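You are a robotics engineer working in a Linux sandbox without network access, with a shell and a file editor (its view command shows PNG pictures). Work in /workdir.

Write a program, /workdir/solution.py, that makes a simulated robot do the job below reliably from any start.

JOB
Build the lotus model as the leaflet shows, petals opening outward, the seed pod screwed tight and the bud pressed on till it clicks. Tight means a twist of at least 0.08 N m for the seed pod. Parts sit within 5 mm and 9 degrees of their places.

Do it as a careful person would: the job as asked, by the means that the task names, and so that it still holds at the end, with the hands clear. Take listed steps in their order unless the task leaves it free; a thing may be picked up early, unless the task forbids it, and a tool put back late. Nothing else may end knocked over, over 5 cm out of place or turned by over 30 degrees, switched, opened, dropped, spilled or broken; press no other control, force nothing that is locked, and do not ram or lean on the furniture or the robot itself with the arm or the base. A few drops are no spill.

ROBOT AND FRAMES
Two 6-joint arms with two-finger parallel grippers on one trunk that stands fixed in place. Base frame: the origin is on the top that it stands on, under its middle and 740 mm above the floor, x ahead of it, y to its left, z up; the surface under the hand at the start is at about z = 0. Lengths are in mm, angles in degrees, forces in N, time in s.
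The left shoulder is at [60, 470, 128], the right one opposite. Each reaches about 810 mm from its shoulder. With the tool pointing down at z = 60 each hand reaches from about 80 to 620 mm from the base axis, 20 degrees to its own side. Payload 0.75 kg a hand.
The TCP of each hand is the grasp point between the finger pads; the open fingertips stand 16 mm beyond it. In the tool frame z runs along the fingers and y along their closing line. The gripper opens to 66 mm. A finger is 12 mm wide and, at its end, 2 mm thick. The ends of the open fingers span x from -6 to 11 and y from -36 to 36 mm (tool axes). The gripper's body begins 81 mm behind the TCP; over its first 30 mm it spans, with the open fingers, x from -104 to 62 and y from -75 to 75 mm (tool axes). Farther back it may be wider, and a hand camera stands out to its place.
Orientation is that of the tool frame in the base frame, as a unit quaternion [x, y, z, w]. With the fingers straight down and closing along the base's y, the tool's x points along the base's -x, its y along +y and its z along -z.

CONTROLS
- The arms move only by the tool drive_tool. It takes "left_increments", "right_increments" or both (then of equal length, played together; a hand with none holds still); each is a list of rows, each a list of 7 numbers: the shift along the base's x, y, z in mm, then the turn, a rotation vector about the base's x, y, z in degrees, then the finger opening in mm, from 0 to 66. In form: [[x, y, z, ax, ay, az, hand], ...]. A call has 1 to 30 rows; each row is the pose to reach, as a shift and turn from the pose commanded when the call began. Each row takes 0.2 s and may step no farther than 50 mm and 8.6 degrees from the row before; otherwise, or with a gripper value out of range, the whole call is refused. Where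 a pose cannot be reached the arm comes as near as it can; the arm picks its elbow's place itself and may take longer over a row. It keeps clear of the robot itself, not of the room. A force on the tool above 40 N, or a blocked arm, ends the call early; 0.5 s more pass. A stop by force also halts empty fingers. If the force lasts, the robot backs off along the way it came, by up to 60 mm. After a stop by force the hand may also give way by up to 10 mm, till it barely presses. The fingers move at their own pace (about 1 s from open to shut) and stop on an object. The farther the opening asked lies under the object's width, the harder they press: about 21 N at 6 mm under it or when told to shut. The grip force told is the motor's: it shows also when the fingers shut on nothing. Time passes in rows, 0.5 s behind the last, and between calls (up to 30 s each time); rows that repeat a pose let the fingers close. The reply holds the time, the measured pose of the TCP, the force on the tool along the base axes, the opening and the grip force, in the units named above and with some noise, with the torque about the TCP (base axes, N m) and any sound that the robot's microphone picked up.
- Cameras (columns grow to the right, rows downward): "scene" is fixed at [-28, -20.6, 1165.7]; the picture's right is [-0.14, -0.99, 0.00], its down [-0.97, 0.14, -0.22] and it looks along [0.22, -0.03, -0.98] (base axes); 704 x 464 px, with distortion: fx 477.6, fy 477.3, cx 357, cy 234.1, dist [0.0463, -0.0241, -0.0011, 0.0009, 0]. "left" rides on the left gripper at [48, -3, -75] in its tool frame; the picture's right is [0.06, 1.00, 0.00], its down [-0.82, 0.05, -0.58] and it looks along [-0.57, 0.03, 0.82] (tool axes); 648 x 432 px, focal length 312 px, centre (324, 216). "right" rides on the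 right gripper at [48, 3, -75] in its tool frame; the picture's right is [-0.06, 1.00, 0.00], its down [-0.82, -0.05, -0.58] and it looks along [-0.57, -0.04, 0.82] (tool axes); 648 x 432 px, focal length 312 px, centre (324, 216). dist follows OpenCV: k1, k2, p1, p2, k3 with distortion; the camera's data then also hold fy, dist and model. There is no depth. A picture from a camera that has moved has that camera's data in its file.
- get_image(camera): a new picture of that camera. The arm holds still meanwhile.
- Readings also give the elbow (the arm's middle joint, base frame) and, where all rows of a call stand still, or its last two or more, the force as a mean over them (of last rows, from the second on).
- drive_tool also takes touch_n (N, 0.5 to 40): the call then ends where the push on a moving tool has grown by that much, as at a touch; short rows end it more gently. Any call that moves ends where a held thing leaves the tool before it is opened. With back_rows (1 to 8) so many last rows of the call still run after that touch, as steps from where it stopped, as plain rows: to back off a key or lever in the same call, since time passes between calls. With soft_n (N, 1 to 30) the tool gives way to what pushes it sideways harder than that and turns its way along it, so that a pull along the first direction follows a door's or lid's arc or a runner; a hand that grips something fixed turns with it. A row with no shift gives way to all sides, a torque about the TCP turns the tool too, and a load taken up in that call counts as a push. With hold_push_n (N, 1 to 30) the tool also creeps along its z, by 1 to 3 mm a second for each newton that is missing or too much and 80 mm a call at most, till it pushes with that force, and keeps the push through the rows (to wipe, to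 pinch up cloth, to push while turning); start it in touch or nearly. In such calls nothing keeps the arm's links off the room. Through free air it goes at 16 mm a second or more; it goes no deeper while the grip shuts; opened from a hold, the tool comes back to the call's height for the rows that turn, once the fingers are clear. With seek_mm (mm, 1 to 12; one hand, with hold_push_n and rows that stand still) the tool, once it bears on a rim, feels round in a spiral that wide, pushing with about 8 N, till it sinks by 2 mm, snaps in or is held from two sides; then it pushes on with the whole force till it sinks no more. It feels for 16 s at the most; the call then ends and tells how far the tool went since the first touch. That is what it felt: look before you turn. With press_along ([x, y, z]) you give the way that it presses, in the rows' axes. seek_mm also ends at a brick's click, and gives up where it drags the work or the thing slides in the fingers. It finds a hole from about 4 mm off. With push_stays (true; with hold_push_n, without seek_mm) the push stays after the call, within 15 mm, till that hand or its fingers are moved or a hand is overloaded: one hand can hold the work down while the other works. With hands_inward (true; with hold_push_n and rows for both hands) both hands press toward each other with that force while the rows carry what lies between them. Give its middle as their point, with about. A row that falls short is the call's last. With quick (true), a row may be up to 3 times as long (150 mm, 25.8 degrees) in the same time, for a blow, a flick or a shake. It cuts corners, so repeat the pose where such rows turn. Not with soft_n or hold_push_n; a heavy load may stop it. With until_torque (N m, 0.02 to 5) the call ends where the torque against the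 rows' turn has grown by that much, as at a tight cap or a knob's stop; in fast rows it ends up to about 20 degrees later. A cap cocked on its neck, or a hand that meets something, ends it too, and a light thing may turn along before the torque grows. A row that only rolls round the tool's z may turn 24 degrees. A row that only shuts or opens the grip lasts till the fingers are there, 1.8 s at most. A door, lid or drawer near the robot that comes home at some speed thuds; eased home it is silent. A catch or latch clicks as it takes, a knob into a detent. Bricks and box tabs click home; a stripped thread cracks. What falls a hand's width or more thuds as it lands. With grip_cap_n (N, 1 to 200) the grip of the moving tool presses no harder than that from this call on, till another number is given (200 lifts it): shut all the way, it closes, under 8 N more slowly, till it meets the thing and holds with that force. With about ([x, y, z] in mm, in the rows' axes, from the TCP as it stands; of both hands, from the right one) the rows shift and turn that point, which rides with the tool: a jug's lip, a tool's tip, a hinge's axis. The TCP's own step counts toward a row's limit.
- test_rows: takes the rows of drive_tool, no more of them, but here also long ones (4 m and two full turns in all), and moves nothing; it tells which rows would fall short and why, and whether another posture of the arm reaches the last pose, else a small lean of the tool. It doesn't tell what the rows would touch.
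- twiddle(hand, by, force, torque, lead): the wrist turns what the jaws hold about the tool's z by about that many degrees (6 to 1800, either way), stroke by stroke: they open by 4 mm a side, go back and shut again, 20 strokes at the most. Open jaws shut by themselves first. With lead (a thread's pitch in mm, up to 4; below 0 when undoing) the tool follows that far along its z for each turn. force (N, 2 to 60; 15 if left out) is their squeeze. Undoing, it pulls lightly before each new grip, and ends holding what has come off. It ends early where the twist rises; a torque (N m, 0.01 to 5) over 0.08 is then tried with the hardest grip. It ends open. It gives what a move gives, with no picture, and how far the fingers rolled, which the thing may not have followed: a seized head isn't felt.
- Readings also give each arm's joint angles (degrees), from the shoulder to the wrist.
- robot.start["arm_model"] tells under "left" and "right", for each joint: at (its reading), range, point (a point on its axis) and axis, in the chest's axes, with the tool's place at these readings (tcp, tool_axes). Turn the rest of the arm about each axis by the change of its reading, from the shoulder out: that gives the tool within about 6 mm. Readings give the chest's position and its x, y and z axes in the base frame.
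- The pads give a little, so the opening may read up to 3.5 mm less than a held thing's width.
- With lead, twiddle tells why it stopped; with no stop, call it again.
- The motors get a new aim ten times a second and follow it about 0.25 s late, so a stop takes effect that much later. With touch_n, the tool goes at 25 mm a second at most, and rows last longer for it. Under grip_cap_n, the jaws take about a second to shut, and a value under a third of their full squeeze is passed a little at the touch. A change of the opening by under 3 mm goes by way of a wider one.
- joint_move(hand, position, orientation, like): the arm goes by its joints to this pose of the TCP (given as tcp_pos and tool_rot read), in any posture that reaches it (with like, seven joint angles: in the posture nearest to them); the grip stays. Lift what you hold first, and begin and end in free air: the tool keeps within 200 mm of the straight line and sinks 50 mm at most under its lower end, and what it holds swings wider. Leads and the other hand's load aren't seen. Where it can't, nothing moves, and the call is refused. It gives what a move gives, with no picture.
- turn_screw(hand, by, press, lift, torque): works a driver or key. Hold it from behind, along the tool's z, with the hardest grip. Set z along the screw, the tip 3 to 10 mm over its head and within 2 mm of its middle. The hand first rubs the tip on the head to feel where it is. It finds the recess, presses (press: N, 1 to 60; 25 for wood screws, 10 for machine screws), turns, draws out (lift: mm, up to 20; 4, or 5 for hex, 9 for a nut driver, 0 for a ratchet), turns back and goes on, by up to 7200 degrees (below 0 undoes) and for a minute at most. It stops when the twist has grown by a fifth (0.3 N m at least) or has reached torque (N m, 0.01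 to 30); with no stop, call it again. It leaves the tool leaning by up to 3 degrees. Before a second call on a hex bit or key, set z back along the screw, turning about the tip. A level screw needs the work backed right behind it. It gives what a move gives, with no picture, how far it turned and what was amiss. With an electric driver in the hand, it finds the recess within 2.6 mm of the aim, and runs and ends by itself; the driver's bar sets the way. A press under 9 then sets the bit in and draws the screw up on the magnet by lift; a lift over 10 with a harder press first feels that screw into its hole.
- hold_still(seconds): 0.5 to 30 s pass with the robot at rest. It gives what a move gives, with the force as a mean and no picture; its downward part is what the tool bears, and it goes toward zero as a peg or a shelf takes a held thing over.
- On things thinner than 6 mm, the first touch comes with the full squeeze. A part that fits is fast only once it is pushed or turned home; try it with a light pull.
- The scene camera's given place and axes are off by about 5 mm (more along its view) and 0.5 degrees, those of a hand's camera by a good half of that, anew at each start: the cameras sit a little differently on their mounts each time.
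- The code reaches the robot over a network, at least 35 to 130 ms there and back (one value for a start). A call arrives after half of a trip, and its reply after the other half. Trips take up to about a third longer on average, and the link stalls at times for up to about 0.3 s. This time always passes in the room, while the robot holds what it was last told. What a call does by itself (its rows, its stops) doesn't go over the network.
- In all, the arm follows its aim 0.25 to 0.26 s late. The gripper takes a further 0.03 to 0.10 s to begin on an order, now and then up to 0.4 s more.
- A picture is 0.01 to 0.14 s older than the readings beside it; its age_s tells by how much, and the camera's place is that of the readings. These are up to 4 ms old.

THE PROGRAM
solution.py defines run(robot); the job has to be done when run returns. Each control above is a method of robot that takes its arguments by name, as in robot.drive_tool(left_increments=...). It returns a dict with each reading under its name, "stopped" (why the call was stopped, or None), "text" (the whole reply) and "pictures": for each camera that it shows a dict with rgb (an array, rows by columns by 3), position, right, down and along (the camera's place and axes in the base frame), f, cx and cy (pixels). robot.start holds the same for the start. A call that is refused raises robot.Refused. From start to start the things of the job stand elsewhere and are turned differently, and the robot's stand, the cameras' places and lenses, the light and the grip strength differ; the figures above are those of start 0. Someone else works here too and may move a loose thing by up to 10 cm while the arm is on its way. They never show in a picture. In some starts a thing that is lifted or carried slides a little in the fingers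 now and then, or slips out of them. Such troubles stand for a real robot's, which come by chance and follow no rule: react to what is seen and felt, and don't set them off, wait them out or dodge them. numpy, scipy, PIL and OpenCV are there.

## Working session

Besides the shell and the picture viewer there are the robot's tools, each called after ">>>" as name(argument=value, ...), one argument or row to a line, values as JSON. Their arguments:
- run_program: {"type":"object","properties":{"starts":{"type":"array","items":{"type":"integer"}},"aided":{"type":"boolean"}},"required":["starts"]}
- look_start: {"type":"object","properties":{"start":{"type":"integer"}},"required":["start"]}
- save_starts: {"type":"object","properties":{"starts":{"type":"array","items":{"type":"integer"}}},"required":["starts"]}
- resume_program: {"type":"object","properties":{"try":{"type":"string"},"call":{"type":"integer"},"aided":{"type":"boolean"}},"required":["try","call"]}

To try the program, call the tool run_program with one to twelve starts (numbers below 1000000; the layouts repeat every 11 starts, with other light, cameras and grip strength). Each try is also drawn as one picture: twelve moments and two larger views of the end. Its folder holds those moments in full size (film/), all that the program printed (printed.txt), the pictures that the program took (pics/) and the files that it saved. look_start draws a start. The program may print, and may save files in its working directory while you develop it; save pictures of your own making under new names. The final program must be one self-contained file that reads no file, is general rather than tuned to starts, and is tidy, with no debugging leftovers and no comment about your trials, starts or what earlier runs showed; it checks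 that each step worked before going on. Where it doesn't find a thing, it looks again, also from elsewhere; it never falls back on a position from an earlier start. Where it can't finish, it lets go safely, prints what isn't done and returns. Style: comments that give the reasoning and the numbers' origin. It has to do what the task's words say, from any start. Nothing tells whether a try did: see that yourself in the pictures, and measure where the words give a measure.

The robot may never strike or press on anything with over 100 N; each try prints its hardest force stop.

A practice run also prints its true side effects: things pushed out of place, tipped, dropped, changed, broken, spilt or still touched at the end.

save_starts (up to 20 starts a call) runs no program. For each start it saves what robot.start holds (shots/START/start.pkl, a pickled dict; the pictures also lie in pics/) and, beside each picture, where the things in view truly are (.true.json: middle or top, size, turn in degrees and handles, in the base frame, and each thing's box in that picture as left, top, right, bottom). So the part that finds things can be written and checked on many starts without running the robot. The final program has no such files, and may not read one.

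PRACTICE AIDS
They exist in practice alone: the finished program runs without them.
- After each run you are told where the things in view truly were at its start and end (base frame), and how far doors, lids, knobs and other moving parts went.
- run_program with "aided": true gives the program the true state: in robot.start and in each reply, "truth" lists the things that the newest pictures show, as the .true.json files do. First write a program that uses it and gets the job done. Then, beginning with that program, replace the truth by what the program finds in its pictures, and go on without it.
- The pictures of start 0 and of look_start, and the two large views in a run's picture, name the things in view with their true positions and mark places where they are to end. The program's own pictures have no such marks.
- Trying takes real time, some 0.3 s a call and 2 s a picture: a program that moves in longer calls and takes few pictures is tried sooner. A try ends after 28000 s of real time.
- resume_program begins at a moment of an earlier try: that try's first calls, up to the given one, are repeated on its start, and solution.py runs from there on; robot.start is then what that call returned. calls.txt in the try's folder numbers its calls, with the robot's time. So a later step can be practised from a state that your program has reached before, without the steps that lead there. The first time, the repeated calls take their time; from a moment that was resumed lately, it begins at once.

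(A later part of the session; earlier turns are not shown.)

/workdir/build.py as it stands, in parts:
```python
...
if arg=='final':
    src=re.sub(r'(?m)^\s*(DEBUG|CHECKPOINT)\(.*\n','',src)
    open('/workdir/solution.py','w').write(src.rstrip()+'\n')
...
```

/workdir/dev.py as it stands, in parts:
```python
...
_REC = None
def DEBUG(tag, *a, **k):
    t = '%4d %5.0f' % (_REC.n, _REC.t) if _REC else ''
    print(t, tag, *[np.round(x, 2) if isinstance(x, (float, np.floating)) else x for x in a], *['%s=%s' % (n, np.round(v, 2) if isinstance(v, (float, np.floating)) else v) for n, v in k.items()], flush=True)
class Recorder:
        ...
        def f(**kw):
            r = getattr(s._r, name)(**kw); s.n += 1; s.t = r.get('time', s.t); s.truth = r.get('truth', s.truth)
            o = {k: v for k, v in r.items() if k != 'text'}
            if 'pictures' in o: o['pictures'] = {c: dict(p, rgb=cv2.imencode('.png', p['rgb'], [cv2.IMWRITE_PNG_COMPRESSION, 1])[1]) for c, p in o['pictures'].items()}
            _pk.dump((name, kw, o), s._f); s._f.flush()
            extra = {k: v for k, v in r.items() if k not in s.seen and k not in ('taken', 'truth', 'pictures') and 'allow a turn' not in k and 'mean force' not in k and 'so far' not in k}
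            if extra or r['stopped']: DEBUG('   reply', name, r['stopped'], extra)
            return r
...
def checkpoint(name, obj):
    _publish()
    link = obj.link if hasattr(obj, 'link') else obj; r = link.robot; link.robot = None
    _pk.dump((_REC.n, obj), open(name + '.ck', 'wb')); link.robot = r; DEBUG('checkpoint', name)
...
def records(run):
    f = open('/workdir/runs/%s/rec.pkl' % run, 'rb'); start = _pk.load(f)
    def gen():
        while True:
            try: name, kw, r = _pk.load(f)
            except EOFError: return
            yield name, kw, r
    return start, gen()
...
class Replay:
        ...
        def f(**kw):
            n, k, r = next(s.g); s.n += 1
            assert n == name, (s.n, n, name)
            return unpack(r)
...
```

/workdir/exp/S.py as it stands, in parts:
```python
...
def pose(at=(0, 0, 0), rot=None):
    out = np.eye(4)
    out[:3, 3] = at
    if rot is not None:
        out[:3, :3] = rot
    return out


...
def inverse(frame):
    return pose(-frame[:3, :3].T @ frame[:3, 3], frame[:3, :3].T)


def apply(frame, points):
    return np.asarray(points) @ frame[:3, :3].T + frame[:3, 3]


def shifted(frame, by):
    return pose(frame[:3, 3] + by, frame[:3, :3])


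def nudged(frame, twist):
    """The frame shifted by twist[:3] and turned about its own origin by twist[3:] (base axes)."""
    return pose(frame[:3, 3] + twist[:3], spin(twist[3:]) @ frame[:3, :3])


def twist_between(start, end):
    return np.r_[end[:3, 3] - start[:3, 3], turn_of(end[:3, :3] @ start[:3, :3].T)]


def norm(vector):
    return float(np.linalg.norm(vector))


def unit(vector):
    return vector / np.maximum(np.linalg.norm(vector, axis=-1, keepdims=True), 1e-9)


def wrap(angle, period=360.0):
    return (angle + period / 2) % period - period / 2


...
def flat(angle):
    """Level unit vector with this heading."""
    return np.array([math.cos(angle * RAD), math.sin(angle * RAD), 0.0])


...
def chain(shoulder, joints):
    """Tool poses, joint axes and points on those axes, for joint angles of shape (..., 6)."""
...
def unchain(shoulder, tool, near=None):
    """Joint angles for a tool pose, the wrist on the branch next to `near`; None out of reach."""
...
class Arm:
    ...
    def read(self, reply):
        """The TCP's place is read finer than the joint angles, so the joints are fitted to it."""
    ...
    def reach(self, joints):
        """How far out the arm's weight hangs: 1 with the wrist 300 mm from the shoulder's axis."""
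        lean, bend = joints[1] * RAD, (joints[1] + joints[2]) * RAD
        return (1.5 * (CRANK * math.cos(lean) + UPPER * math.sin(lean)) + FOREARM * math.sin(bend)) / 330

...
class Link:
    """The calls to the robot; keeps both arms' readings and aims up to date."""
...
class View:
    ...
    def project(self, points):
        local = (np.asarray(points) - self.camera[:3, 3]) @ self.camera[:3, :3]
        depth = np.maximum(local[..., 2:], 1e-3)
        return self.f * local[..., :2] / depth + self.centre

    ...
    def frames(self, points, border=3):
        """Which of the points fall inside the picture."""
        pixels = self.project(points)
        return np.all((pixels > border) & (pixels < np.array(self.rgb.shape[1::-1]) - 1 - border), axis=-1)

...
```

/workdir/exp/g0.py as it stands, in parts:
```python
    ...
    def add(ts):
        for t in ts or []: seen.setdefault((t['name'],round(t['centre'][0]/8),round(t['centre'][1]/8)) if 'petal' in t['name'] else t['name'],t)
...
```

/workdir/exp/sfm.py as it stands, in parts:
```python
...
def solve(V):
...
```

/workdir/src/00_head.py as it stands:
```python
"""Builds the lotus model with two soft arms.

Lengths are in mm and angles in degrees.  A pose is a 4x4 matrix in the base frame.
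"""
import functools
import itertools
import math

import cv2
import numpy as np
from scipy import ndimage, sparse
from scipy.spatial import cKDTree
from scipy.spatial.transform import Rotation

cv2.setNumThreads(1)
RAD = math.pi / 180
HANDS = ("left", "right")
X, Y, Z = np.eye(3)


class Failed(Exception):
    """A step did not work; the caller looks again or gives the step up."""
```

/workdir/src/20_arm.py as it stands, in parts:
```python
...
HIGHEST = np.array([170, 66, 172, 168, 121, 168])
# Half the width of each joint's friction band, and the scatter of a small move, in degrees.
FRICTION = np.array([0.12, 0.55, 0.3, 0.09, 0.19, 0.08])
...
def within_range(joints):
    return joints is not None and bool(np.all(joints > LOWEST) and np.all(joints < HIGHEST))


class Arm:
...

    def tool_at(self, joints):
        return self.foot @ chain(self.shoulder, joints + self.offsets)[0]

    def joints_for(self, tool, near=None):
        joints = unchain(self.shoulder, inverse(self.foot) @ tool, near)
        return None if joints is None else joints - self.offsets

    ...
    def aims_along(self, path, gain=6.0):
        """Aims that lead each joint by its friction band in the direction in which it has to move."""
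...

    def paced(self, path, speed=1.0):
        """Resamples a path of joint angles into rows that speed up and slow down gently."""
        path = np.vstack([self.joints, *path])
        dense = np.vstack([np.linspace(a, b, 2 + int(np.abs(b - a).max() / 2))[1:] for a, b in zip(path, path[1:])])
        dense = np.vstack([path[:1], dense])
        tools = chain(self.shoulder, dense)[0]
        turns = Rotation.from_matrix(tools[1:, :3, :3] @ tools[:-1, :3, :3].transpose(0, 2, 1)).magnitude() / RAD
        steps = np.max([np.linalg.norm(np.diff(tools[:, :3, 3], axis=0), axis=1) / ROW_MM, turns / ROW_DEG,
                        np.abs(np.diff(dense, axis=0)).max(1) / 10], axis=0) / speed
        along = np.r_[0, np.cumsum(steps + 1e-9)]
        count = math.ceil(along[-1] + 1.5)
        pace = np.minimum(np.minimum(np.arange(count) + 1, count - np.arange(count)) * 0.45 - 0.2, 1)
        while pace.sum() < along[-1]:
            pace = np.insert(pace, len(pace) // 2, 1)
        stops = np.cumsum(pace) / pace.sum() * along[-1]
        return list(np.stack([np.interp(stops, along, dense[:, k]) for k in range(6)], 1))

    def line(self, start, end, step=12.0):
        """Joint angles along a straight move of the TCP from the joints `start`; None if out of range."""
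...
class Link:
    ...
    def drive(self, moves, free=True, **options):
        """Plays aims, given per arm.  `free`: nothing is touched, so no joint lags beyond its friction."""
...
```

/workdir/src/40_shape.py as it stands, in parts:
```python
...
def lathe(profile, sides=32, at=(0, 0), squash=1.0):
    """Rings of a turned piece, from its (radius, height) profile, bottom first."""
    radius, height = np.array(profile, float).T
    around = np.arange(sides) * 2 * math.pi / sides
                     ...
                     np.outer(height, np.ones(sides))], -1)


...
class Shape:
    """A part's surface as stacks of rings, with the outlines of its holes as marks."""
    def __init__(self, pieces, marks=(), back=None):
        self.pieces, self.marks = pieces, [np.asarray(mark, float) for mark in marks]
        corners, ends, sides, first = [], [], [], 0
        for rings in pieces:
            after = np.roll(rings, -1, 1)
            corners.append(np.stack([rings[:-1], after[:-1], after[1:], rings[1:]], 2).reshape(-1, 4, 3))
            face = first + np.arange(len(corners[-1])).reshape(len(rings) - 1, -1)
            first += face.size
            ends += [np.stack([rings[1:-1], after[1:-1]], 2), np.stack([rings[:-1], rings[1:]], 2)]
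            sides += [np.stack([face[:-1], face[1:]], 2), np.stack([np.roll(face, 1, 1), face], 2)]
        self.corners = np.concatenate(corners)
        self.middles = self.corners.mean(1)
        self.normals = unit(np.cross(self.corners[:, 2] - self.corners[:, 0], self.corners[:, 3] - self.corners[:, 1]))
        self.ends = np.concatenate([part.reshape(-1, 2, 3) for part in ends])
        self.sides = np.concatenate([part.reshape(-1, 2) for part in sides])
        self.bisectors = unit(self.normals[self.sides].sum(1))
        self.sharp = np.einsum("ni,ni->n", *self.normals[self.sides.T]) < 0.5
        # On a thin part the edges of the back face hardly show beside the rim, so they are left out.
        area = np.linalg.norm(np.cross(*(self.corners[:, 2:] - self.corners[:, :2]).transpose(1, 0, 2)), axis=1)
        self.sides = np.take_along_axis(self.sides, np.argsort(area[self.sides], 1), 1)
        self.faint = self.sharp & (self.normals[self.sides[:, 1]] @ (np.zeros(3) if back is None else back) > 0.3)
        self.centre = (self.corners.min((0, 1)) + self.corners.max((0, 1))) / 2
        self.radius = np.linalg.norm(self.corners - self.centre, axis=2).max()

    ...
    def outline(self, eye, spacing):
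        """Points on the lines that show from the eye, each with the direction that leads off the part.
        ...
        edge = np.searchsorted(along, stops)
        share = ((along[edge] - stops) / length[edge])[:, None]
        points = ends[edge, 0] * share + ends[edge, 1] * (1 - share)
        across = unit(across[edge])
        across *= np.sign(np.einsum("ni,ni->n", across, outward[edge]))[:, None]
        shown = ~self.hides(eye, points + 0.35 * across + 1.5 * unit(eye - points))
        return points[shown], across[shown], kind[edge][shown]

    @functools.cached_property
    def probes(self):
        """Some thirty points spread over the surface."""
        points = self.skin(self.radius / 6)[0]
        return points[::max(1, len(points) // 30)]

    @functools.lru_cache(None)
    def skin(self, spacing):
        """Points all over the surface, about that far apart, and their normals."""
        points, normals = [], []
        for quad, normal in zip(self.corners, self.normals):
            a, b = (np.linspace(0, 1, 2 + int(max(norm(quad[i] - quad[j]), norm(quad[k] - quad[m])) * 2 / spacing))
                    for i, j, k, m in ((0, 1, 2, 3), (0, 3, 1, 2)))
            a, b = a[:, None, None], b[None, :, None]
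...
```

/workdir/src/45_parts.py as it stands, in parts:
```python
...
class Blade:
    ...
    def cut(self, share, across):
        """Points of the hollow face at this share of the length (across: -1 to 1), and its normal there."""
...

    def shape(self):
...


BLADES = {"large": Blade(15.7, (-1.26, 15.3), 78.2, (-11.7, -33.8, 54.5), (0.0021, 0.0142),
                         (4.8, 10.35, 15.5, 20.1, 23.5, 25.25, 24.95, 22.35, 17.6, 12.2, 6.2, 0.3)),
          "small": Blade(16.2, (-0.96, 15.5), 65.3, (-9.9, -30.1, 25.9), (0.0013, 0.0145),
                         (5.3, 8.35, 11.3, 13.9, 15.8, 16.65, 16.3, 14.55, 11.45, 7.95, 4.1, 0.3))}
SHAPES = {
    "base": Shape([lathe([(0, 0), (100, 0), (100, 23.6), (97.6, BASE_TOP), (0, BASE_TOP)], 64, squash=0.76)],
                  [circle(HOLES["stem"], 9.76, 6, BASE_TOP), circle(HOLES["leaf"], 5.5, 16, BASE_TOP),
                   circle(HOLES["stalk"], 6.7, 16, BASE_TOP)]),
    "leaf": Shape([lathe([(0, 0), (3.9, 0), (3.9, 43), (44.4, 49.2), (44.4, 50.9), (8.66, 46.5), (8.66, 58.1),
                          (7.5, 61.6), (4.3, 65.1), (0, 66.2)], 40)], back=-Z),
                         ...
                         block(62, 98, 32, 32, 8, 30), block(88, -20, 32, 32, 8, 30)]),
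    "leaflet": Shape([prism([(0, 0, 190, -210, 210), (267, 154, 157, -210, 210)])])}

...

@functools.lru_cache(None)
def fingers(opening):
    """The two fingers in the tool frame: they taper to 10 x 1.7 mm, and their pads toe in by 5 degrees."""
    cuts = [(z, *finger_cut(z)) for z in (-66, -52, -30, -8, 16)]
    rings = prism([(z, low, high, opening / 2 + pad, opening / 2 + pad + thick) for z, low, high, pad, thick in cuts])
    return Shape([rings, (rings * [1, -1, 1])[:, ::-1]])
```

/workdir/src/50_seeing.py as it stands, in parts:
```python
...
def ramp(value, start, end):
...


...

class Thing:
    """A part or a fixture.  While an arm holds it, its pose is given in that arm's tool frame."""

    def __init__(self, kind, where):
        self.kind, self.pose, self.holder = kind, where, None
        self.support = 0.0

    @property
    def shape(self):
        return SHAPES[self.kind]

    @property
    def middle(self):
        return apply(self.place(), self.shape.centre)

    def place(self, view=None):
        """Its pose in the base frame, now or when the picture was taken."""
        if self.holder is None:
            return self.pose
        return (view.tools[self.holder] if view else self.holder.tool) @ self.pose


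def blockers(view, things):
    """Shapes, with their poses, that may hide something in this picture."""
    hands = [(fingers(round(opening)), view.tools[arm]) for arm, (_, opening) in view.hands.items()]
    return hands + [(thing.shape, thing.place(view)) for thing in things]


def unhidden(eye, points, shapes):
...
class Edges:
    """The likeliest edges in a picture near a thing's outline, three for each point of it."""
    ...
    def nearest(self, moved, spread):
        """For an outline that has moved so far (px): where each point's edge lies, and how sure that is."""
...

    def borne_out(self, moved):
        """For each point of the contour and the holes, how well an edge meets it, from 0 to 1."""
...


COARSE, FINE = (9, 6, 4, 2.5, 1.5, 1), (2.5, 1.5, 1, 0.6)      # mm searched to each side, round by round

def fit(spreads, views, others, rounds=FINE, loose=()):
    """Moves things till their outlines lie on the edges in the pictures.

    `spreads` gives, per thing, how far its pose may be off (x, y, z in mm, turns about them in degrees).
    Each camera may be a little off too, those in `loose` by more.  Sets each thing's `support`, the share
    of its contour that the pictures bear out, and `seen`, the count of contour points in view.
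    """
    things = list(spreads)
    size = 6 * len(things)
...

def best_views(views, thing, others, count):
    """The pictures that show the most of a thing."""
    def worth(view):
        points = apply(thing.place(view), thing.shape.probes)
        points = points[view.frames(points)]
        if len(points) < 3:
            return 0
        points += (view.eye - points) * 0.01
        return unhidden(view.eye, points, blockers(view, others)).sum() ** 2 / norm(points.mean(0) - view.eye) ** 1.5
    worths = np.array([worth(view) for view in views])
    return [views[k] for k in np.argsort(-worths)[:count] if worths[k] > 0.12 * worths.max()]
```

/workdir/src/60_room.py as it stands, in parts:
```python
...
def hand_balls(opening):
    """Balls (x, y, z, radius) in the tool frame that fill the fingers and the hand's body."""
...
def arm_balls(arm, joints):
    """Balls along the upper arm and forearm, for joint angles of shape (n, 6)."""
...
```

View /workdir/v/a.png

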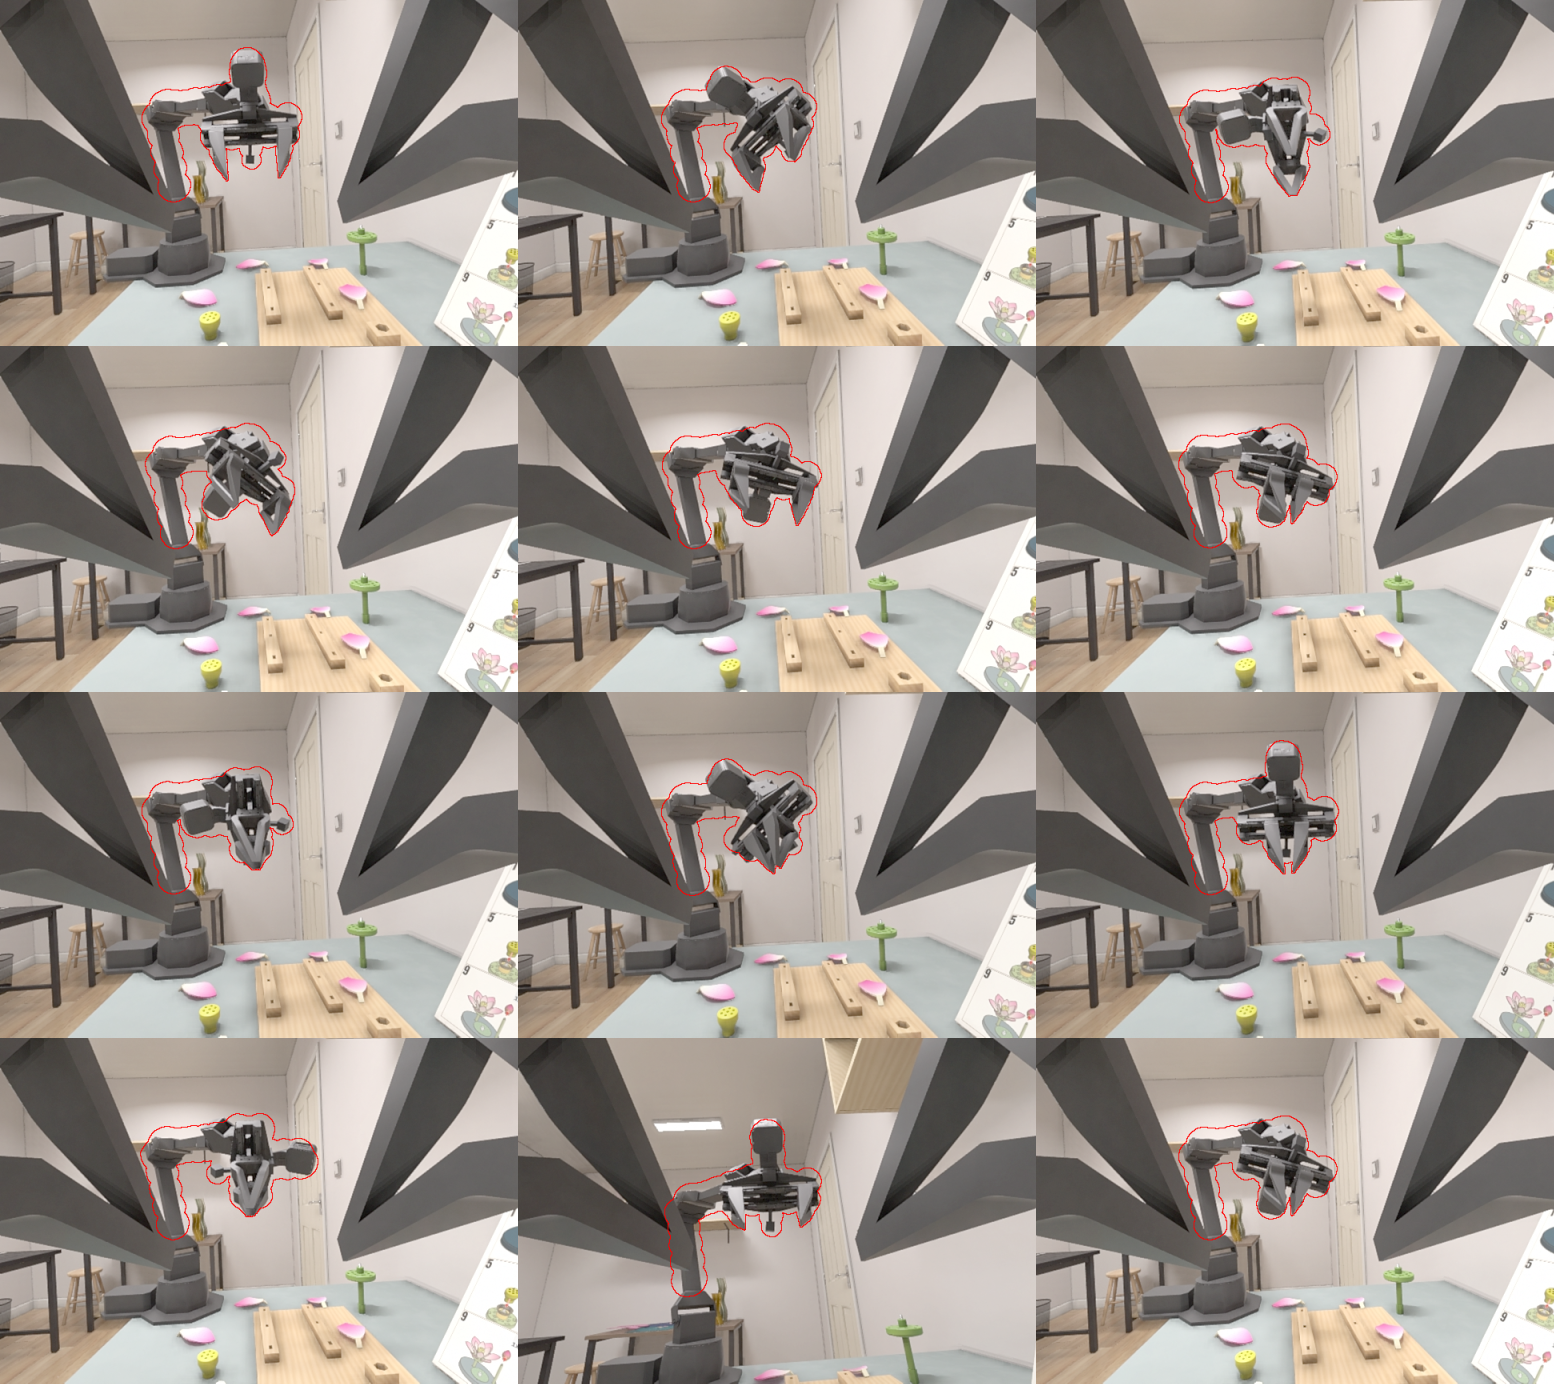

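```bash
cd /workdir/exp; export OMP_NUM_THREADS=1 OPENBLAS_NUM_THREADS=1; cat > an6.py <<'E'
from g0 import *
class R: pass
for run in ('009_start11','009_start12','009_start13','009_start17'):
    st,g=records(run); r=R(); r.start=st; link=Link(r); D={a:[] for a in link.arms}
    for name,kw,rep in g:
        if name!='drive_tool': continue
        for a in link.arms:
            rows=kw.get(a.name+'_increments')
            if rows:
                a.aim=unchain(a.shoulder,nudged(chain(a.shoulder,a.aim)[0],np.array(rows[-1][:6])),a.aim); a.read(rep)
                if rows[-1]==rows[-2]:
                    T,ax,pt=chain(a.shoulder,a.joints); J=np.c_[np.cross(ax,T[:3,3]-pt)/1000,ax]
                    D[a].append((a.aim-a.joints,J@np.r_[rep[a.name+'_contact_force'],rep[a.name+'_wrist_torque']],a.reach(a.joints)))
    for a in link.arms:
        P=np.array([d[0] for d in D[a]]); Q=np.array([d[1] for d in D[a]]); rc=np.array([d[2] for d in D[a]]); out=[]
        for j in range(6):
            A=np.c_[P[:,j],np.ones(len(P)),rc] if j in(1,2) else np.c_[P[:,j],np.ones(len(P))]
            c=np.linalg.lstsq(A,Q[:,j],rcond=None)[0]; out.append('k%.3f(r%.2f,sd%.2f,p%.2f)'%(-c[0],np.std(Q[:,j]-A@c),Q[:,j].std(),P[:,j].std()))
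        print(run[-2:],a.name[0],*out)
E
python3 an6.py
```

```text
11 l k-0.168(r0.34,sd0.34,p0.18) k0.018(r0.41,sd0.47,p0.62) k2.251(r1.44,sd2.02,p0.31) k-0.002(r0.19,sd0.19,p0.18) k2.068(r1.26,sd1.35,p0.24) k0.055(r0.03,sd0.03,p0.22)
11 r k0.185(r0.25,sd0.26,p0.24) k0.023(r0.53,sd0.58,p0.83) k3.352(r1.31,sd2.21,p0.40) k-0.029(r0.18,sd0.18,p0.25) k-0.531(r1.50,sd1.51,p0.20) k0.079(r0.03,sd0.04,p0.24)
12 l k-0.163(r0.46,sd0.46,p0.20) k-0.016(r0.64,sd0.87,p0.70) k4.150(r0.89,sd2.70,p0.44) k0.215(r0.21,sd0.22,p0.21) k-1.769(r1.61,sd1.66,p0.24) k0.055(r0.03,sd0.04,p0.27)
12 r k-0.070(r0.34,sd0.34,p0.15) k-0.133(r0.61,sd0.74,p0.75) k3.686(r1.00,sd2.48,p0.46) k-0.132(r0.21,sd0.21,p0.19) k-1.700(r1.48,sd1.54,p0.26) k0.041(r0.03,sd0.03,p0.27)
13 l k-0.554(r0.34,sd0.36,p0.19) k-0.105(r0.52,sd0.67,p0.57) k1.876(r1.63,sd2.30,p0.37) k-0.062(r0.13,sd0.13,p0.27) k2.712(r1.36,sd1.47,p0.21) k0.020(r0.04,sd0.04,p0.28)
13 r k-0.171(r0.37,sd0.38,p0.23) k-0.035(r0.64,sd0.77,p0.74) k4.548(r1.16,sd2.61,p0.43) k0.297(r0.23,sd0.24,p0.21) k-1.223(r1.60,sd1.63,p0.24) k0.058(r0.03,sd0.03,p0.28)
17 l k0.611(r0.39,sd0.40,p0.18) k0.066(r0.52,sd0.64,p0.67) k2.396(r1.55,sd2.26,p0.31) k0.014(r0.22,sd0.22,p0.25) k1.867(r1.39,sd1.49,p0.28) k0.051(r0.04,sd0.04,p0.25)
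17 r k0.511(r0.37,sd0.39,p0.22) k-0.106(r0.53,sd0.70,p0.62) k3.096(r1.33,sd2.35,p0.40) k0.173(r0.16,sd0.16,p0.19) k-0.263(r1.49,sd1.49,p0.28) k0.017(r0.02,sd0.03,p0.36)
```

```bash
cd /workdir && python3 - <<'E'
s=open('/workdir/src/50_seeing.py').read()
a=s.index('class Thing:'); b=s.index('def blockers(')
s=s[:a]+'''class Thing:
    """A part or a fixture.  Its pose is given in the frame of its holder: an arm, another part or none."""

    def __init__(self, kind, where, holder=None):
        self.kind, self.shape, self.pose, self.holder = kind, SHAPES[kind], where, holder
        self.support, self.seen = 0.0, 0

    @property
    def middle(self):
        return apply(self.place(), self.shape.centre)

    def place(self, view=None):
        """Its pose in the base frame, now or when the picture was taken."""
        return self.pose if self.holder is None else self.holder.place(view) @ self.pose

    def carriers(self):
        """Itself and whatever it moves with."""
        if isinstance(self.holder, Thing):
            return [self] + self.holder.carriers()
        return [self, self.holder] if self.holder else [self]

    def pass_to(self, holder):
        where = self.place()
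        self.pose, self.holder = where if holder is None else inverse(holder.place()) @ where, holder


'''+s[b:]
a=s.index('def fit('); b=s.index('def best_views(')
s=s[:a]+'''def fit(spreads, views, others, rounds=FINE, riders=(), loose=()):
    """Moves things till their outlines, and those of the `riders` on them, lie on the edges in the pictures.

    `spreads` gives, per thing, how far its pose may be off (x, y, z in mm, turns about them in degrees).
    Each camera may be a little off too, those in `loose` by more.  Sets each thing's `support`, the share
    of its contour that the pictures bear out, and `seen`, the count of contour points in view.
    """
    things = list(spreads)
    drawn, size = things + [rider for rider in riders if rider not in things], 6 * len(things)
    firsts = [thing.pose for thing in things]
    prior = 1 / np.concatenate([spreads[thing] for thing in things]
                               + [[2.0 if view in loose else 0.25] * 3 for view in views]) ** 2
    shifts = np.zeros((len(views), 3))
    for reach in rounds:
        found = []
        for k, view in enumerate(views):
            for thing in drawn:
                stands = view.arm not in thing.carriers()           # else it keeps its place before this camera
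                shapes = blockers(view, [other for other in dict.fromkeys([*others, *drawn]) if other is not thing])
                edges = Edges(view, thing.kind, shifted(thing.place(view), stands * shifts[k]), shapes, reach)
                if not edges.count:
                    continue
                effect = np.zeros((edges.count, len(prior)))
                effect[:, size + 3 * k:size + 3 * k + 3] = stands * edges.across
                for i, mover in enumerate(things):
                    if mover in thing.carriers():
                        axes = mover.holder.place(view)[:3, :3] if mover.holder else np.eye(3)
                        lever = edges.points - mover.place(view)[:3, 3]
                        effect[:, 6 * i:6 * i + 6] = np.c_[edges.across @ axes, np.cross(lever, edges.across) @ axes * RAD]
                found.append((thing, edges, effect * edges.scale[:, None]))
        so_far = np.concatenate([twist_between(first, thing.pose) for first, thing in zip(firsts, things)] + [shifts.ravel()])
        step = np.zeros(len(prior))
        for narrowing in (0.6, 0.45, 0.35, 0.28):
            normal, target = np.diag(prior), -prior * so_far
            for _, edges, effect in found:
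                spread = edges.reach * narrowing
                offset, sure = edges.nearest(effect @ step, spread)
                weighted = effect.T * sure / (0.5 + spread ** 2) / max(1, reach)       # far edges err together
                normal, target = normal + weighted @ effect, target + weighted @ offset
            step = np.linalg.solve(normal, target)
        for i, thing in enumerate(things):
            thing.pose = nudged(thing.pose, step[6 * i:6 * i + 6])
        shifts += step[size:].reshape(-1, 3)
    for thing in drawn:
        borne = np.concatenate([edges.borne_out(effect @ step) for owner, edges, effect in found if owner is thing] + [[]])
        thing.seen, thing.support = len(borne), float(borne.sum() / max(len(borne), 40))
    DEBUG_FIT(things, views, normal, shifts)


'''+s[b:]
s=s.replace("blockers(view, others)).sum() ** 2","blockers(view, [other for other in others if other is not thing])).sum() ** 2")
open('/workdir/src/50_seeing.py','w').write(s)

s=open('/workdir/src/20_arm.py').read()
s=s.replace('''    def tool_at(self, joints):''','''    def place(self, view=None):
        """The tool's pose, now or when the picture was taken."""
        return view.tools[self] if view else self.tool

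    def tool_at(self, joints):''')
s=s.replace('''    def paced(self, path, speed=1.0):''','''    def paced(self, path, speed=1.0, start=None):''').replace("path = np.vstack([self.joints, *path])","path = np.vstack([self.joints if start is None else start, *path])")
open('/workdir/src/20_arm.py','w').write(s)

s=open('/workdir/src/45_parts.py').read()
s=s.replace('''(267, 154, 157, -210, 210)])])}''','''(267, 154, 157, -210, 210)])]),
    # The robot's own fixed parts: an arm's foot, and the pole of the scene camera.
    "foot": Shape([lathe([(0, 0), (112, 0), (112, 22), (74, 22), (74, 75), (52, 78), (52, 135), (0, 135)], 16)]),
    "pole": Shape([lathe([(0, 0), (58, 0), (58, 25), (32, 45), (32, 700), (0, 700)], 12)])}''')
open('/workdir/src/45_parts.py','w').write(s)

s=open('/workdir/src/40_shape.py').read()
s=s.replace('''        self.radius = np''','''        self.half = self.corners.max((0, 1)) - self.centre
        self.radius = np''')
s=s.replace('''    @functools.lru_cache(None)
    def skin(''','''    @functools.cached_property
    def tree(self):
        return cKDTree(self.skin(max(2.0, self.radius / 45))[0])

    @functools.lru_cache(None)
    def skin(''')
open('/workdir/src/40_shape.py','w').write(s)

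s=open('/workdir/src/60_room.py').read()
s+='''

@functools.lru_cache(None)
def part_balls(kind):
    points = SHAPES[kind].skin(6.0)[0]
    return np.c_[points[::max(1, len(points) // 90)], np.full(len(points), 1.5)[::max(1, len(points) // 90)]]


def posed(tools, balls):
    """The balls' centres for each of the poses."""
    return np.einsum("nij,mj->nmi", tools[:, :3, :3], balls[:, :3]) + tools[:, None, :3, 3]


def gaps_to(shape, where, centres, radii, care):
    """How far each ball stays from a shape, up to `care`."""
    local = apply(inverse(where), centres)
    gaps = np.linalg.norm(np.maximum(abs(local - shape.centre) - shape.half, 0), axis=-1) - radii
    near = gaps < care
    gaps[near] = shape.tree.query(local[near], distance_upper_bound=care + 55)[0] - np.broadcast_to(radii, near.shape)[near]
    return np.minimum(gaps, care)


class Room:
    """Everything that the arms must keep clear of, and ways round it."""
    CARE = 22.0                     # clearances beyond this are all the same

    def __init__(self, link):
        self.link, self.arms = link, link.arms
        self.things = [Thing("pole", pose())] + [Thing("foot", pose(arm.shoulder * [1, 1, 0] - 4 * X)) for arm in self.arms]
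        self.table, self.right_wall, self.back_wall = 0.0, -640.0, 700.0
        self.chance = np.random.default_rng(0)

    def gaps(self, centres, radii, skip=()):
        """The least clearance of each set of balls from the table, the walls and the things that no hand holds."""
        gaps = np.min([centres[..., 2] - self.table, centres[..., 1] - self.right_wall, self.back_wall - centres[..., 0]], axis=0)
        least = np.minimum((gaps - radii).min(1), self.CARE)
        low, high = (centres - radii[:, None]).min(1), (centres + radii[:, None]).max(1)
        for thing in self.things:
            if thing not in skip and isinstance(thing.carriers()[-1], Thing):
                where = thing.place()
                middle, half = apply(where, thing.shape.centre), abs(where[:3, :3]) @ thing.shape.half + self.CARE
                near = np.all((low < middle + half) & (high > middle - half), axis=1) & (least > -2)
                if near.any():
                    least[near] = np.minimum(least[near], gaps_to(thing.shape, where, centres[near], radii, self.CARE).min(1))
        return least

    def body(self, arm, joints, opening, load=None):
        """Centres and radii of the balls of the hand, its load (kind and pose in the tool frame) and the arm."""
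        balls = hand_balls(round(opening))
        if load:
            held = part_balls(load[0])
            balls = np.vstack([np.c_[apply(load[1], held[:, :3]), held[:, 3]], balls])
        links, radii = arm_balls(arm, joints)
        return np.concatenate([posed(arm.tool_at(joints), balls), links], 1), np.r_[balls[:, 3], radii]

    def load(self, arm):
        return next(((thing.kind, thing.pose) for thing in self.things if thing.holder is arm), None)

    def clearance(self, arm, joints, opening, load=None, skip=(), other=None):
        """The clearance at each of these joint angles; from the `other` arm too, as it now stands."""
        centres, radii = self.body(arm, np.reshape(joints, (-1, 6)), opening, load)
        least = self.gaps(centres, radii, skip)
        # The hand can fold back against its own upper arm, whose five balls come thirteenth from last.
        apart = np.linalg.norm(centres[:, -40:-13, None] - centres[:, None, -13:-8], axis=3) - radii[-40:-13, None] - radii[-13:-8]
        least = np.minimum(least, apart.min((1, 2)))
        if other:
            theirs, sizes = self.body(other, other.joints[None], other.opening, self.load(other))
            if np.linalg.norm(centres[:, ::4, None] - theirs[0, ::4], axis=3).min() < 220:
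                least = np.minimum(least, [(cdist(own, theirs[0]) - radii[:, None] - sizes).min() for own in centres])
        return least

    def partner(self, arm):
        return self.arms[1 - self.arms.index(arm)]

    def route(self, arm, goal, start=None):
        """Joint angles by way of which the arm gets to the goal with room to spare (a lazy roadmap)."""
        start = arm.joints if start is None else start
        state = (max(arm.opening, arm.gap), self.load(arm), (), self.partner(arm))
        nodes = [start, goal]
        ends = self.clearance(arm, nodes, *state)
        for joints, way in itertools.product(nodes[:2], (Z * 45, Z * 110, Z * 190, Z * 70 - flat(start[0]) * 70, Z * 70 - flat(goal[0]) * 70)):
            nodes.append(arm.joints_for(shifted(arm.tool_at(joints), way), joints))
        nodes += [np.r_[a[0], lean, bend, b[3], 80, b[5]] for a in nodes[:2] for b in nodes[:2] for lean, bend in ((-15, 90), (-35, 120))]
        for spare in (16, 16, 10, 6):
            nodes[2:] = [node for node in nodes[2:] if within_range(node) and node[4] > WRIST_BENT]
            points = np.array(nodes)
            points = points[np.r_[True, True, self.clearance(arm, points[2:], *state) > spare]]
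            costs = np.linalg.norm((points[:, None] - points) * [1, 1, 1, 0.5, 0.6, 0.4], axis=2) + 8
            checked = set()
            for _ in range(60):
                lengths, before = dijkstra(costs, indices=1, return_predecessors=True)
                if not np.isfinite(lengths[0]):
                    break
                order = [0]
                while order[-1] != 1:
                    order.append(before[order[-1]])
                for i, j in zip(order, order[1:]):
                    if (i, j) not in checked:
                        along = np.linspace(points[i], points[j], 3 + int(costs[i, j] / 2))
                        tcps = arm.tool_at(np.vstack([along, start, goal]))[:, :3, 3]
                        # At its ends the way may be as tight as they are, and widens from there.
                        allowed = np.minimum(spare, (ends - 0.7 + 0.12 * cdist(tcps[:-2], tcps[-2:])).min(1))
                        if np.any(self.clearance(arm, along, *state) < allowed):
                            costs[i, j] = costs[j, i] = 0
                            break
                        checked.add((i, j))
                else:
                    return list(points[order[1:]])
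            share = self.chance.random((25, 1))
            nodes += list(start * share + goal * (1 - share) + [0, -15, 0, 0, 0, 0] + self.chance.normal(size=(25, 6)) * [15, 18, 22, 30, 25, 40])
        raise Failed("no free way for the %s arm" % arm.name)

    def travel(self, arm, goal, then=(), rest=0):
        """Goes to these joint angles, slowing at each corner, and on along `then` at half speed."""
        corners, rows = [arm.joints] + self.route(arm, goal), []
        for start, end in zip(corners, corners[1:]):
            if abs(end - start).max() > 0.05:
                rows += arm.paced([end], start=start)
        if len(then):
            rows += arm.paced(then, 0.4, goal)
        aims = arm.aims_along(rows or [goal])
        if self.link.drive({arm: aims + aims[-1:] * rest})["stopped"]:
            raise Failed("the %s arm was stopped on its way" % arm.name)

    def postures(self, arm, tools, opening, load=None, skip=(), margin=1.5):
        """For each tool pose: the joint angles, and a cost for strain and tight room that is infinite if it can't be."""
        solved = [arm.joints_for(tool) for tool in tools]
        able = np.array([within_range(joints) and joints[4] > WRIST_BENT for joints in solved], bool)
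        costs = np.full(len(tools), np.inf)
        if able.any():
            joints = np.array([joints for joints, ok in zip(solved, able) if ok])
            room = self.clearance(arm, joints, opening, load, skip)
            strain = (3 * ramp(joints[:, 2], 50, 24) ** 2 + 2 * ramp(joints[:, 2], 145, 172) + 2 * ramp(joints[:, 4], 35, WRIST_BENT)
                      + 2 * ramp(joints[:, 4], 108, 121) + 2 * ramp(abs(joints[:, [3, 5]]).max(1), 145, 168))
            costs[able] = np.where(room > margin, strain + 4 * ramp(room, margin + 6, margin) ** 2, np.inf)
        return solved, costs

    def way_out(self, arm, joints, opening, length, load=None, skip=(), ways=None):
        """A clear straight move away from these joint angles, back along the fingers or upward; or None."""
        tool = arm.tool_at(joints)
        inward = unit((arm.shoulder - tool[:3, 3]) * [1, 1, 0])
        for way in ways or (-tool[:3, 2], Z, unit(Z - tool[:3, 2] + 0.5 * inward)):
            path = arm.line(joints, shifted(tool, way * length), step=7)
            if path and min(step[4] for step in path) > WRIST_BENT - 4 and self.clearance(arm, path, opening, load, skip).min() > 1:
                return path
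        return None
'''
open('/workdir/src/60_room.py','w').write(s)
s=open('/workdir/src/20_arm.py').read()
s=s.replace('''# Half the width of each''','''WRIST_BENT = 14                   # a straighter wrist is near its singularity, where the rolls spin round
# Half the width of each''')
open('/workdir/src/20_arm.py','w').write(s)
s=open('/workdir/src/00_head.py').read()
s=s.replace('from scipy.spatial import cKDTree\n','from scipy.sparse.csgraph import dijkstra\nfrom scipy.spatial import cKDTree\nfrom scipy.spatial.distance import cdist\n')
open('/workdir/src/00_head.py','w').write(s)
s=open('/workdir/build.py').read()
s=s.replace('(DEBUG|CHECKPOINT)','(DEBUG\\w*|CHECKPOINT)')
open('/workdir/build.py','w').write(s)
E
cat > src/70_grasps.py <<'E'


# ---------------------------------------------------------------- ways to hold a part

class Grasp:
    """The tool's pose in a part's frame, with the part's width there and the opening to come in with."""

    def __init__(self, name, point, along, closing, bite, width, spare, cost):
        rot = np.c_[np.cross(closing, along), closing, along]
        # The fingertips end at z = 16 and are centred on x = 3; `bite` is how far they pass the point.
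        self.tool = pose(point, rot) @ pose((-3, 0, bite - 16))
        self.name, self.width, self.opening, self.cost = name, width, min(66.0, width + 2 * spare), cost


# Where a turned part is held: the height on it, its width there, the bite and the steepest lean of the tool.
NECKS = {"leaf": (54.5, 17.3, 4.5, 45), "stem": (102.5, 15.8, 5.5, 45), "ring": (19, 35.6, 12, 45),
         "pod": (26, 31.7, 7, 45), "stalk": (126, 9.8, 10, 75), "bud": (28.5, 33.2, 7, 75)}


@functools.lru_cache(None)
def grasps(kind):
    """All the ways to hold a part in which the open hand stays off it."""
    found = []
    if kind in NECKS:
        height, width, bite, steepest = NECKS[kind]
        for lean, yaw in itertools.product(range(-steepest, steepest + 1, 15), range(0, 360, 15)):
            along = flat(yaw) * math.sin(lean * RAD) - Z * math.cos(lean * RAD)
            for less in (0, 2.5):
                found.append(Grasp("round %d" % lean, Z * height, along, flat(yaw + 90), bite - less * abs(lean) / 45, width, 6.5,
                                   (lean / 35) ** 2 + 0.3 * less))
                if not lean:
                    break
    else:
        blade = BLADES[kind]
        for share, side in itertools.product((0.45, 0.55, 0.65), (1, -1)):
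            rim, normal = blade.cut(share, [1])
            tipward = np.cross(Y, normal)
            for lean, bite in itertools.product((-45, -30, -15, 0, 15, 25, 35, 45, 135, 160, 180, 200, 225), (4, 7)):
                along = -normal * math.cos(lean * RAD) - tipward * math.sin(lean * RAD)
                found.append(Grasp("across %.2f %d %d %d" % (share, side, lean, bite), rim[0] * [1, 0, 1] - normal * blade.THICK / 2, along, side * Y, bite,
                                   2 * rim[0, 1], 6.5, (wrap(lean, 180) / 40) ** 2 + 0.15 * (7 - bite) + 5 * abs(share - 0.55)))
    kept = []
    for grasp in found:
        balls = hand_balls(round(grasp.opening))
        if gaps_to(SHAPES[kind], np.eye(4), apply(grasp.tool, balls[:, :3]), balls[:, 3], 5).min() > 1:
            kept.append(grasp)
    return kept
E
cat >> dev.py <<'E'

_LAST = {}
def DEBUG_FIT(things, views, normal, shifts):
    _LAST['shifts'] = shifts
    c = np.linalg.inv(normal)
    for i, t in enumerate(things): t.doubt = np.sqrt(np.diag(c))[6 * i:6 * i + 6]
def DEBUG_VIEW(tag, view, things, others=()):
    if _REC is None: return
    im = cv2.resize(view.rgb, None, fx=2, fy=2, interpolation=cv2.INTER_CUBIC)
    for th in things:
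        T = th.place(view); p, a, k = th.shape.outline(apply(inverse(T), view.eye), 1.5); P = apply(T, p)
        ok = view.frames(P); ok[ok] = unhidden(view.eye, (P + 2 * unit(view.eye - P))[ok], blockers(view, [o for o in others if o is not th]))
        for q, kk in zip(view.project(P[ok]) * 2 + .5, k[ok]): im[int(q[1] + .5):int(q[1] + 2.5), int(q[0] + .5):int(q[0] + 2.5)] = [(255, 0, 0), (0, 0, 255), (0, 255, 255)][kk]
    _os.makedirs('dv', exist_ok=True); cv2.imwrite('dv/%04d_%s.jpg' % (_REC.n, tag.replace(' ', '_')), im[..., ::-1], [cv2.IMWRITE_JPEG_QUALITY, 88])
def CHECKPOINT(name, obj):
    if _REC: checkpoint(name, obj)
E
python3 build.py; cd exp; export OMP_NUM_THREADS=1 OPENBLAS_NUM_THREADS=1; python3 - <<'E'
from g4 import *
import collections,time
for k in list(NECKS)+list(BLADES):
    t=time.time(); g=grasps(k); print(k,len(g),round(time.time()-t,2),dict(collections.Counter(x.name if k in NECKS else x.name.split()[3] for x in g)))
for k in BLADES:
    for g in grasps(k):
        if g.name.startswith('across 0.55 1') and g.name.endswith(' 7'): print(k,g.name,g.tool[:3,3],g.tool[:3,2],g.tool[:3,0],round(g.width,1))
E
```

```text
leaf 216 0.14 {'round -45': 24, 'round -30': 24, 'round -15': 48, 'round 0': 24, 'round 15': 48, 'round 30': 24, 'round 45': 24}
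stem 312 0.14 {'round -45': 48, 'round -30': 48, 'round -15': 48, 'round 0': 24, 'round 15': 48, 'round 30': 48, 'round 45': 48}
ring 312 0.06 {'round -45': 48, 'round -30': 48, 'round -15': 48, 'round 0': 24, 'round 15': 48, 'round 30': 48, 'round 45': 48}
pod 312 0.06 {'round -45': 48, 'round -30': 48, 'round -15': 48, 'round 0': 24, 'round 15': 48, 'round 30': 48, 'round 45': 48}
stalk 504 0.07 {'round -75': 48, 'round -60': 48, 'round -45': 48, 'round -30': 48, 'round -15': 48, 'round 0': 24, 'round 15': 48, 'round 30': 48, 'round 45': 48, 'round 60': 48, 'round 75': 48}
bud 504 0.1 {'round -75': 48, 'round -60': 48, 'round -45': 48, 'round -30': 48, 'round -15': 48, 'round 0': 24, 'round 15': 48, 'round 30': 48, 'round 45': 48, 'round 60': 48, 'round 75': 48}
large 156 0.05 {'-45': 12, '-30': 12, '-15': 12, '0': 12, '15': 12, '25': 12, '35': 12, '45': 12, '135': 12, '160': 12, '180': 12, '200': 12, '225': 12}
small 156 0.04 {'-45': 12, '-30': 12, '-15': 12, '0': 12, '15': 12, '25': 12, '35': 12, '45': 12, '135': 12, '160': 12, '180': 12, '200': 12, '225': 12}
large across 0.55 1 -45 7 [23.13  0.   46.26] [ 0.99  0.   -0.14] [-0.14  0.   -0.99] 50.2
large across 0.55 1 -30 7 [24.51  0.   48.32] [ 0.92  0.   -0.39] [-0.39  0.   -0.92] 50.2
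large across 0.55 1 -15 7 [26.37  0.   49.96] [ 0.79  0.   -0.61] [-0.61  0.   -0.79] 50.2
large across 0.55 1 0 7 [28.59  0.   51.05] [ 0.6  0.  -0.8] [-0.8  0.  -0.6] 50.2
large across 0.55 1 15 7 [31.02  0.   51.54] [ 0.38  0.   -0.93] [-0.93  0.   -0.38] 50.2
large across 0.55 1 25 7 [32.67  0.   51.5 ] [ 0.21  0.   -0.98] [-0.98  0.   -0.21] 50.2
large across 0.55 1 35 7 [34.29  0.   51.18] [ 0.04  0.   -1.  ] [-1.    0.   -0.04] 50.2
large across 0.55 1 45 7 [35.84  0.   50.58] [-0.14  0.   -0.99] [-0.99  0.    0.14] 50.2
large across 0.55 1 135 7 [40.16  0.   37.88] [-0.99  0.    0.14] [0.14 0.   0.99] 50.2
large across 0.55 1 160 7 [37.59  0.   34.68] [-0.84  0.    0.54] [0.54 0.   0.84] 50.2
large across 0.55 1 180 7 [34.7   0.   33.09] [-0.6  0.   0.8] [0.8 0.  0.6] 50.2
large across 0.55 1 200 7 [31.44  0.   32.59] [-0.3   0.    0.96] [0.96 0.   0.3 ] 50.2
large across 0.55 1 225 7 [27.45  0.   33.56] [0.14 0.   0.99] [ 0.99  0.   -0.14] 50.2
small across 0.55 1 -45 7 [ 6.06  0.   46.64] [0.94 0.   0.35] [ 0.35  0.   -0.94] 32.9
small across 0.55 1 -30 7 [ 6.29  0.   49.1 ] [1.  0.  0.1] [ 0.1  0.  -1. ] 32.9
small across 0.55 1 -15 7 [ 7.15  0.   51.43] [ 0.99  0.   -0.16] [-0.16  0.   -0.99] 32.9
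small across 0.55 1 0 7 [ 8.58  0.   53.45] [ 0.91  0.   -0.41] [-0.41  0.   -0.91] 32.9
small across 0.55 1 15 7 [10.49  0.   55.03] [ 0.77  0.   -0.63] [-0.63  0.   -0.77] 32.9
small across 0.55 1 25 7 [11.96  0.   55.78] [ 0.65  0.   -0.76] [-0.76  0.   -0.65] 32.9
small across 0.55 1 35 7 [13.54  0.   56.27] [ 0.51  0.   -0.86] [-0.86  0.   -0.51] 32.9
small across 0.55 1 45 7 [15.18  0.   56.48] [ 0.35  0.   -0.94] [-0.94  0.   -0.35] 32.9
small across 0.55 1 135 7 [25.02  0.   47.36] [-0.94  0.   -0.35] [-0.35  0.    0.94] 32.9
small across 0.55 1 160 7 [24.29  0.   43.32] [-1.    0.    0.08] [0.08 0.   1.  ] 32.9
small across 0.55 1 180 7 [22.5   0.   40.55] [-0.91  0.    0.41] [0.41 0.   0.91] 32.9
small across 0.55 1 200 7 [19.88  0.   38.56] [-0.71  0.    0.7 ] [0.7  0.   0.71] 32.9
small across 0.55 1 225 7 [15.91  0.   37.52] [-0.35  0.    0.94] [0.94 0.   0.35] 32.9
```

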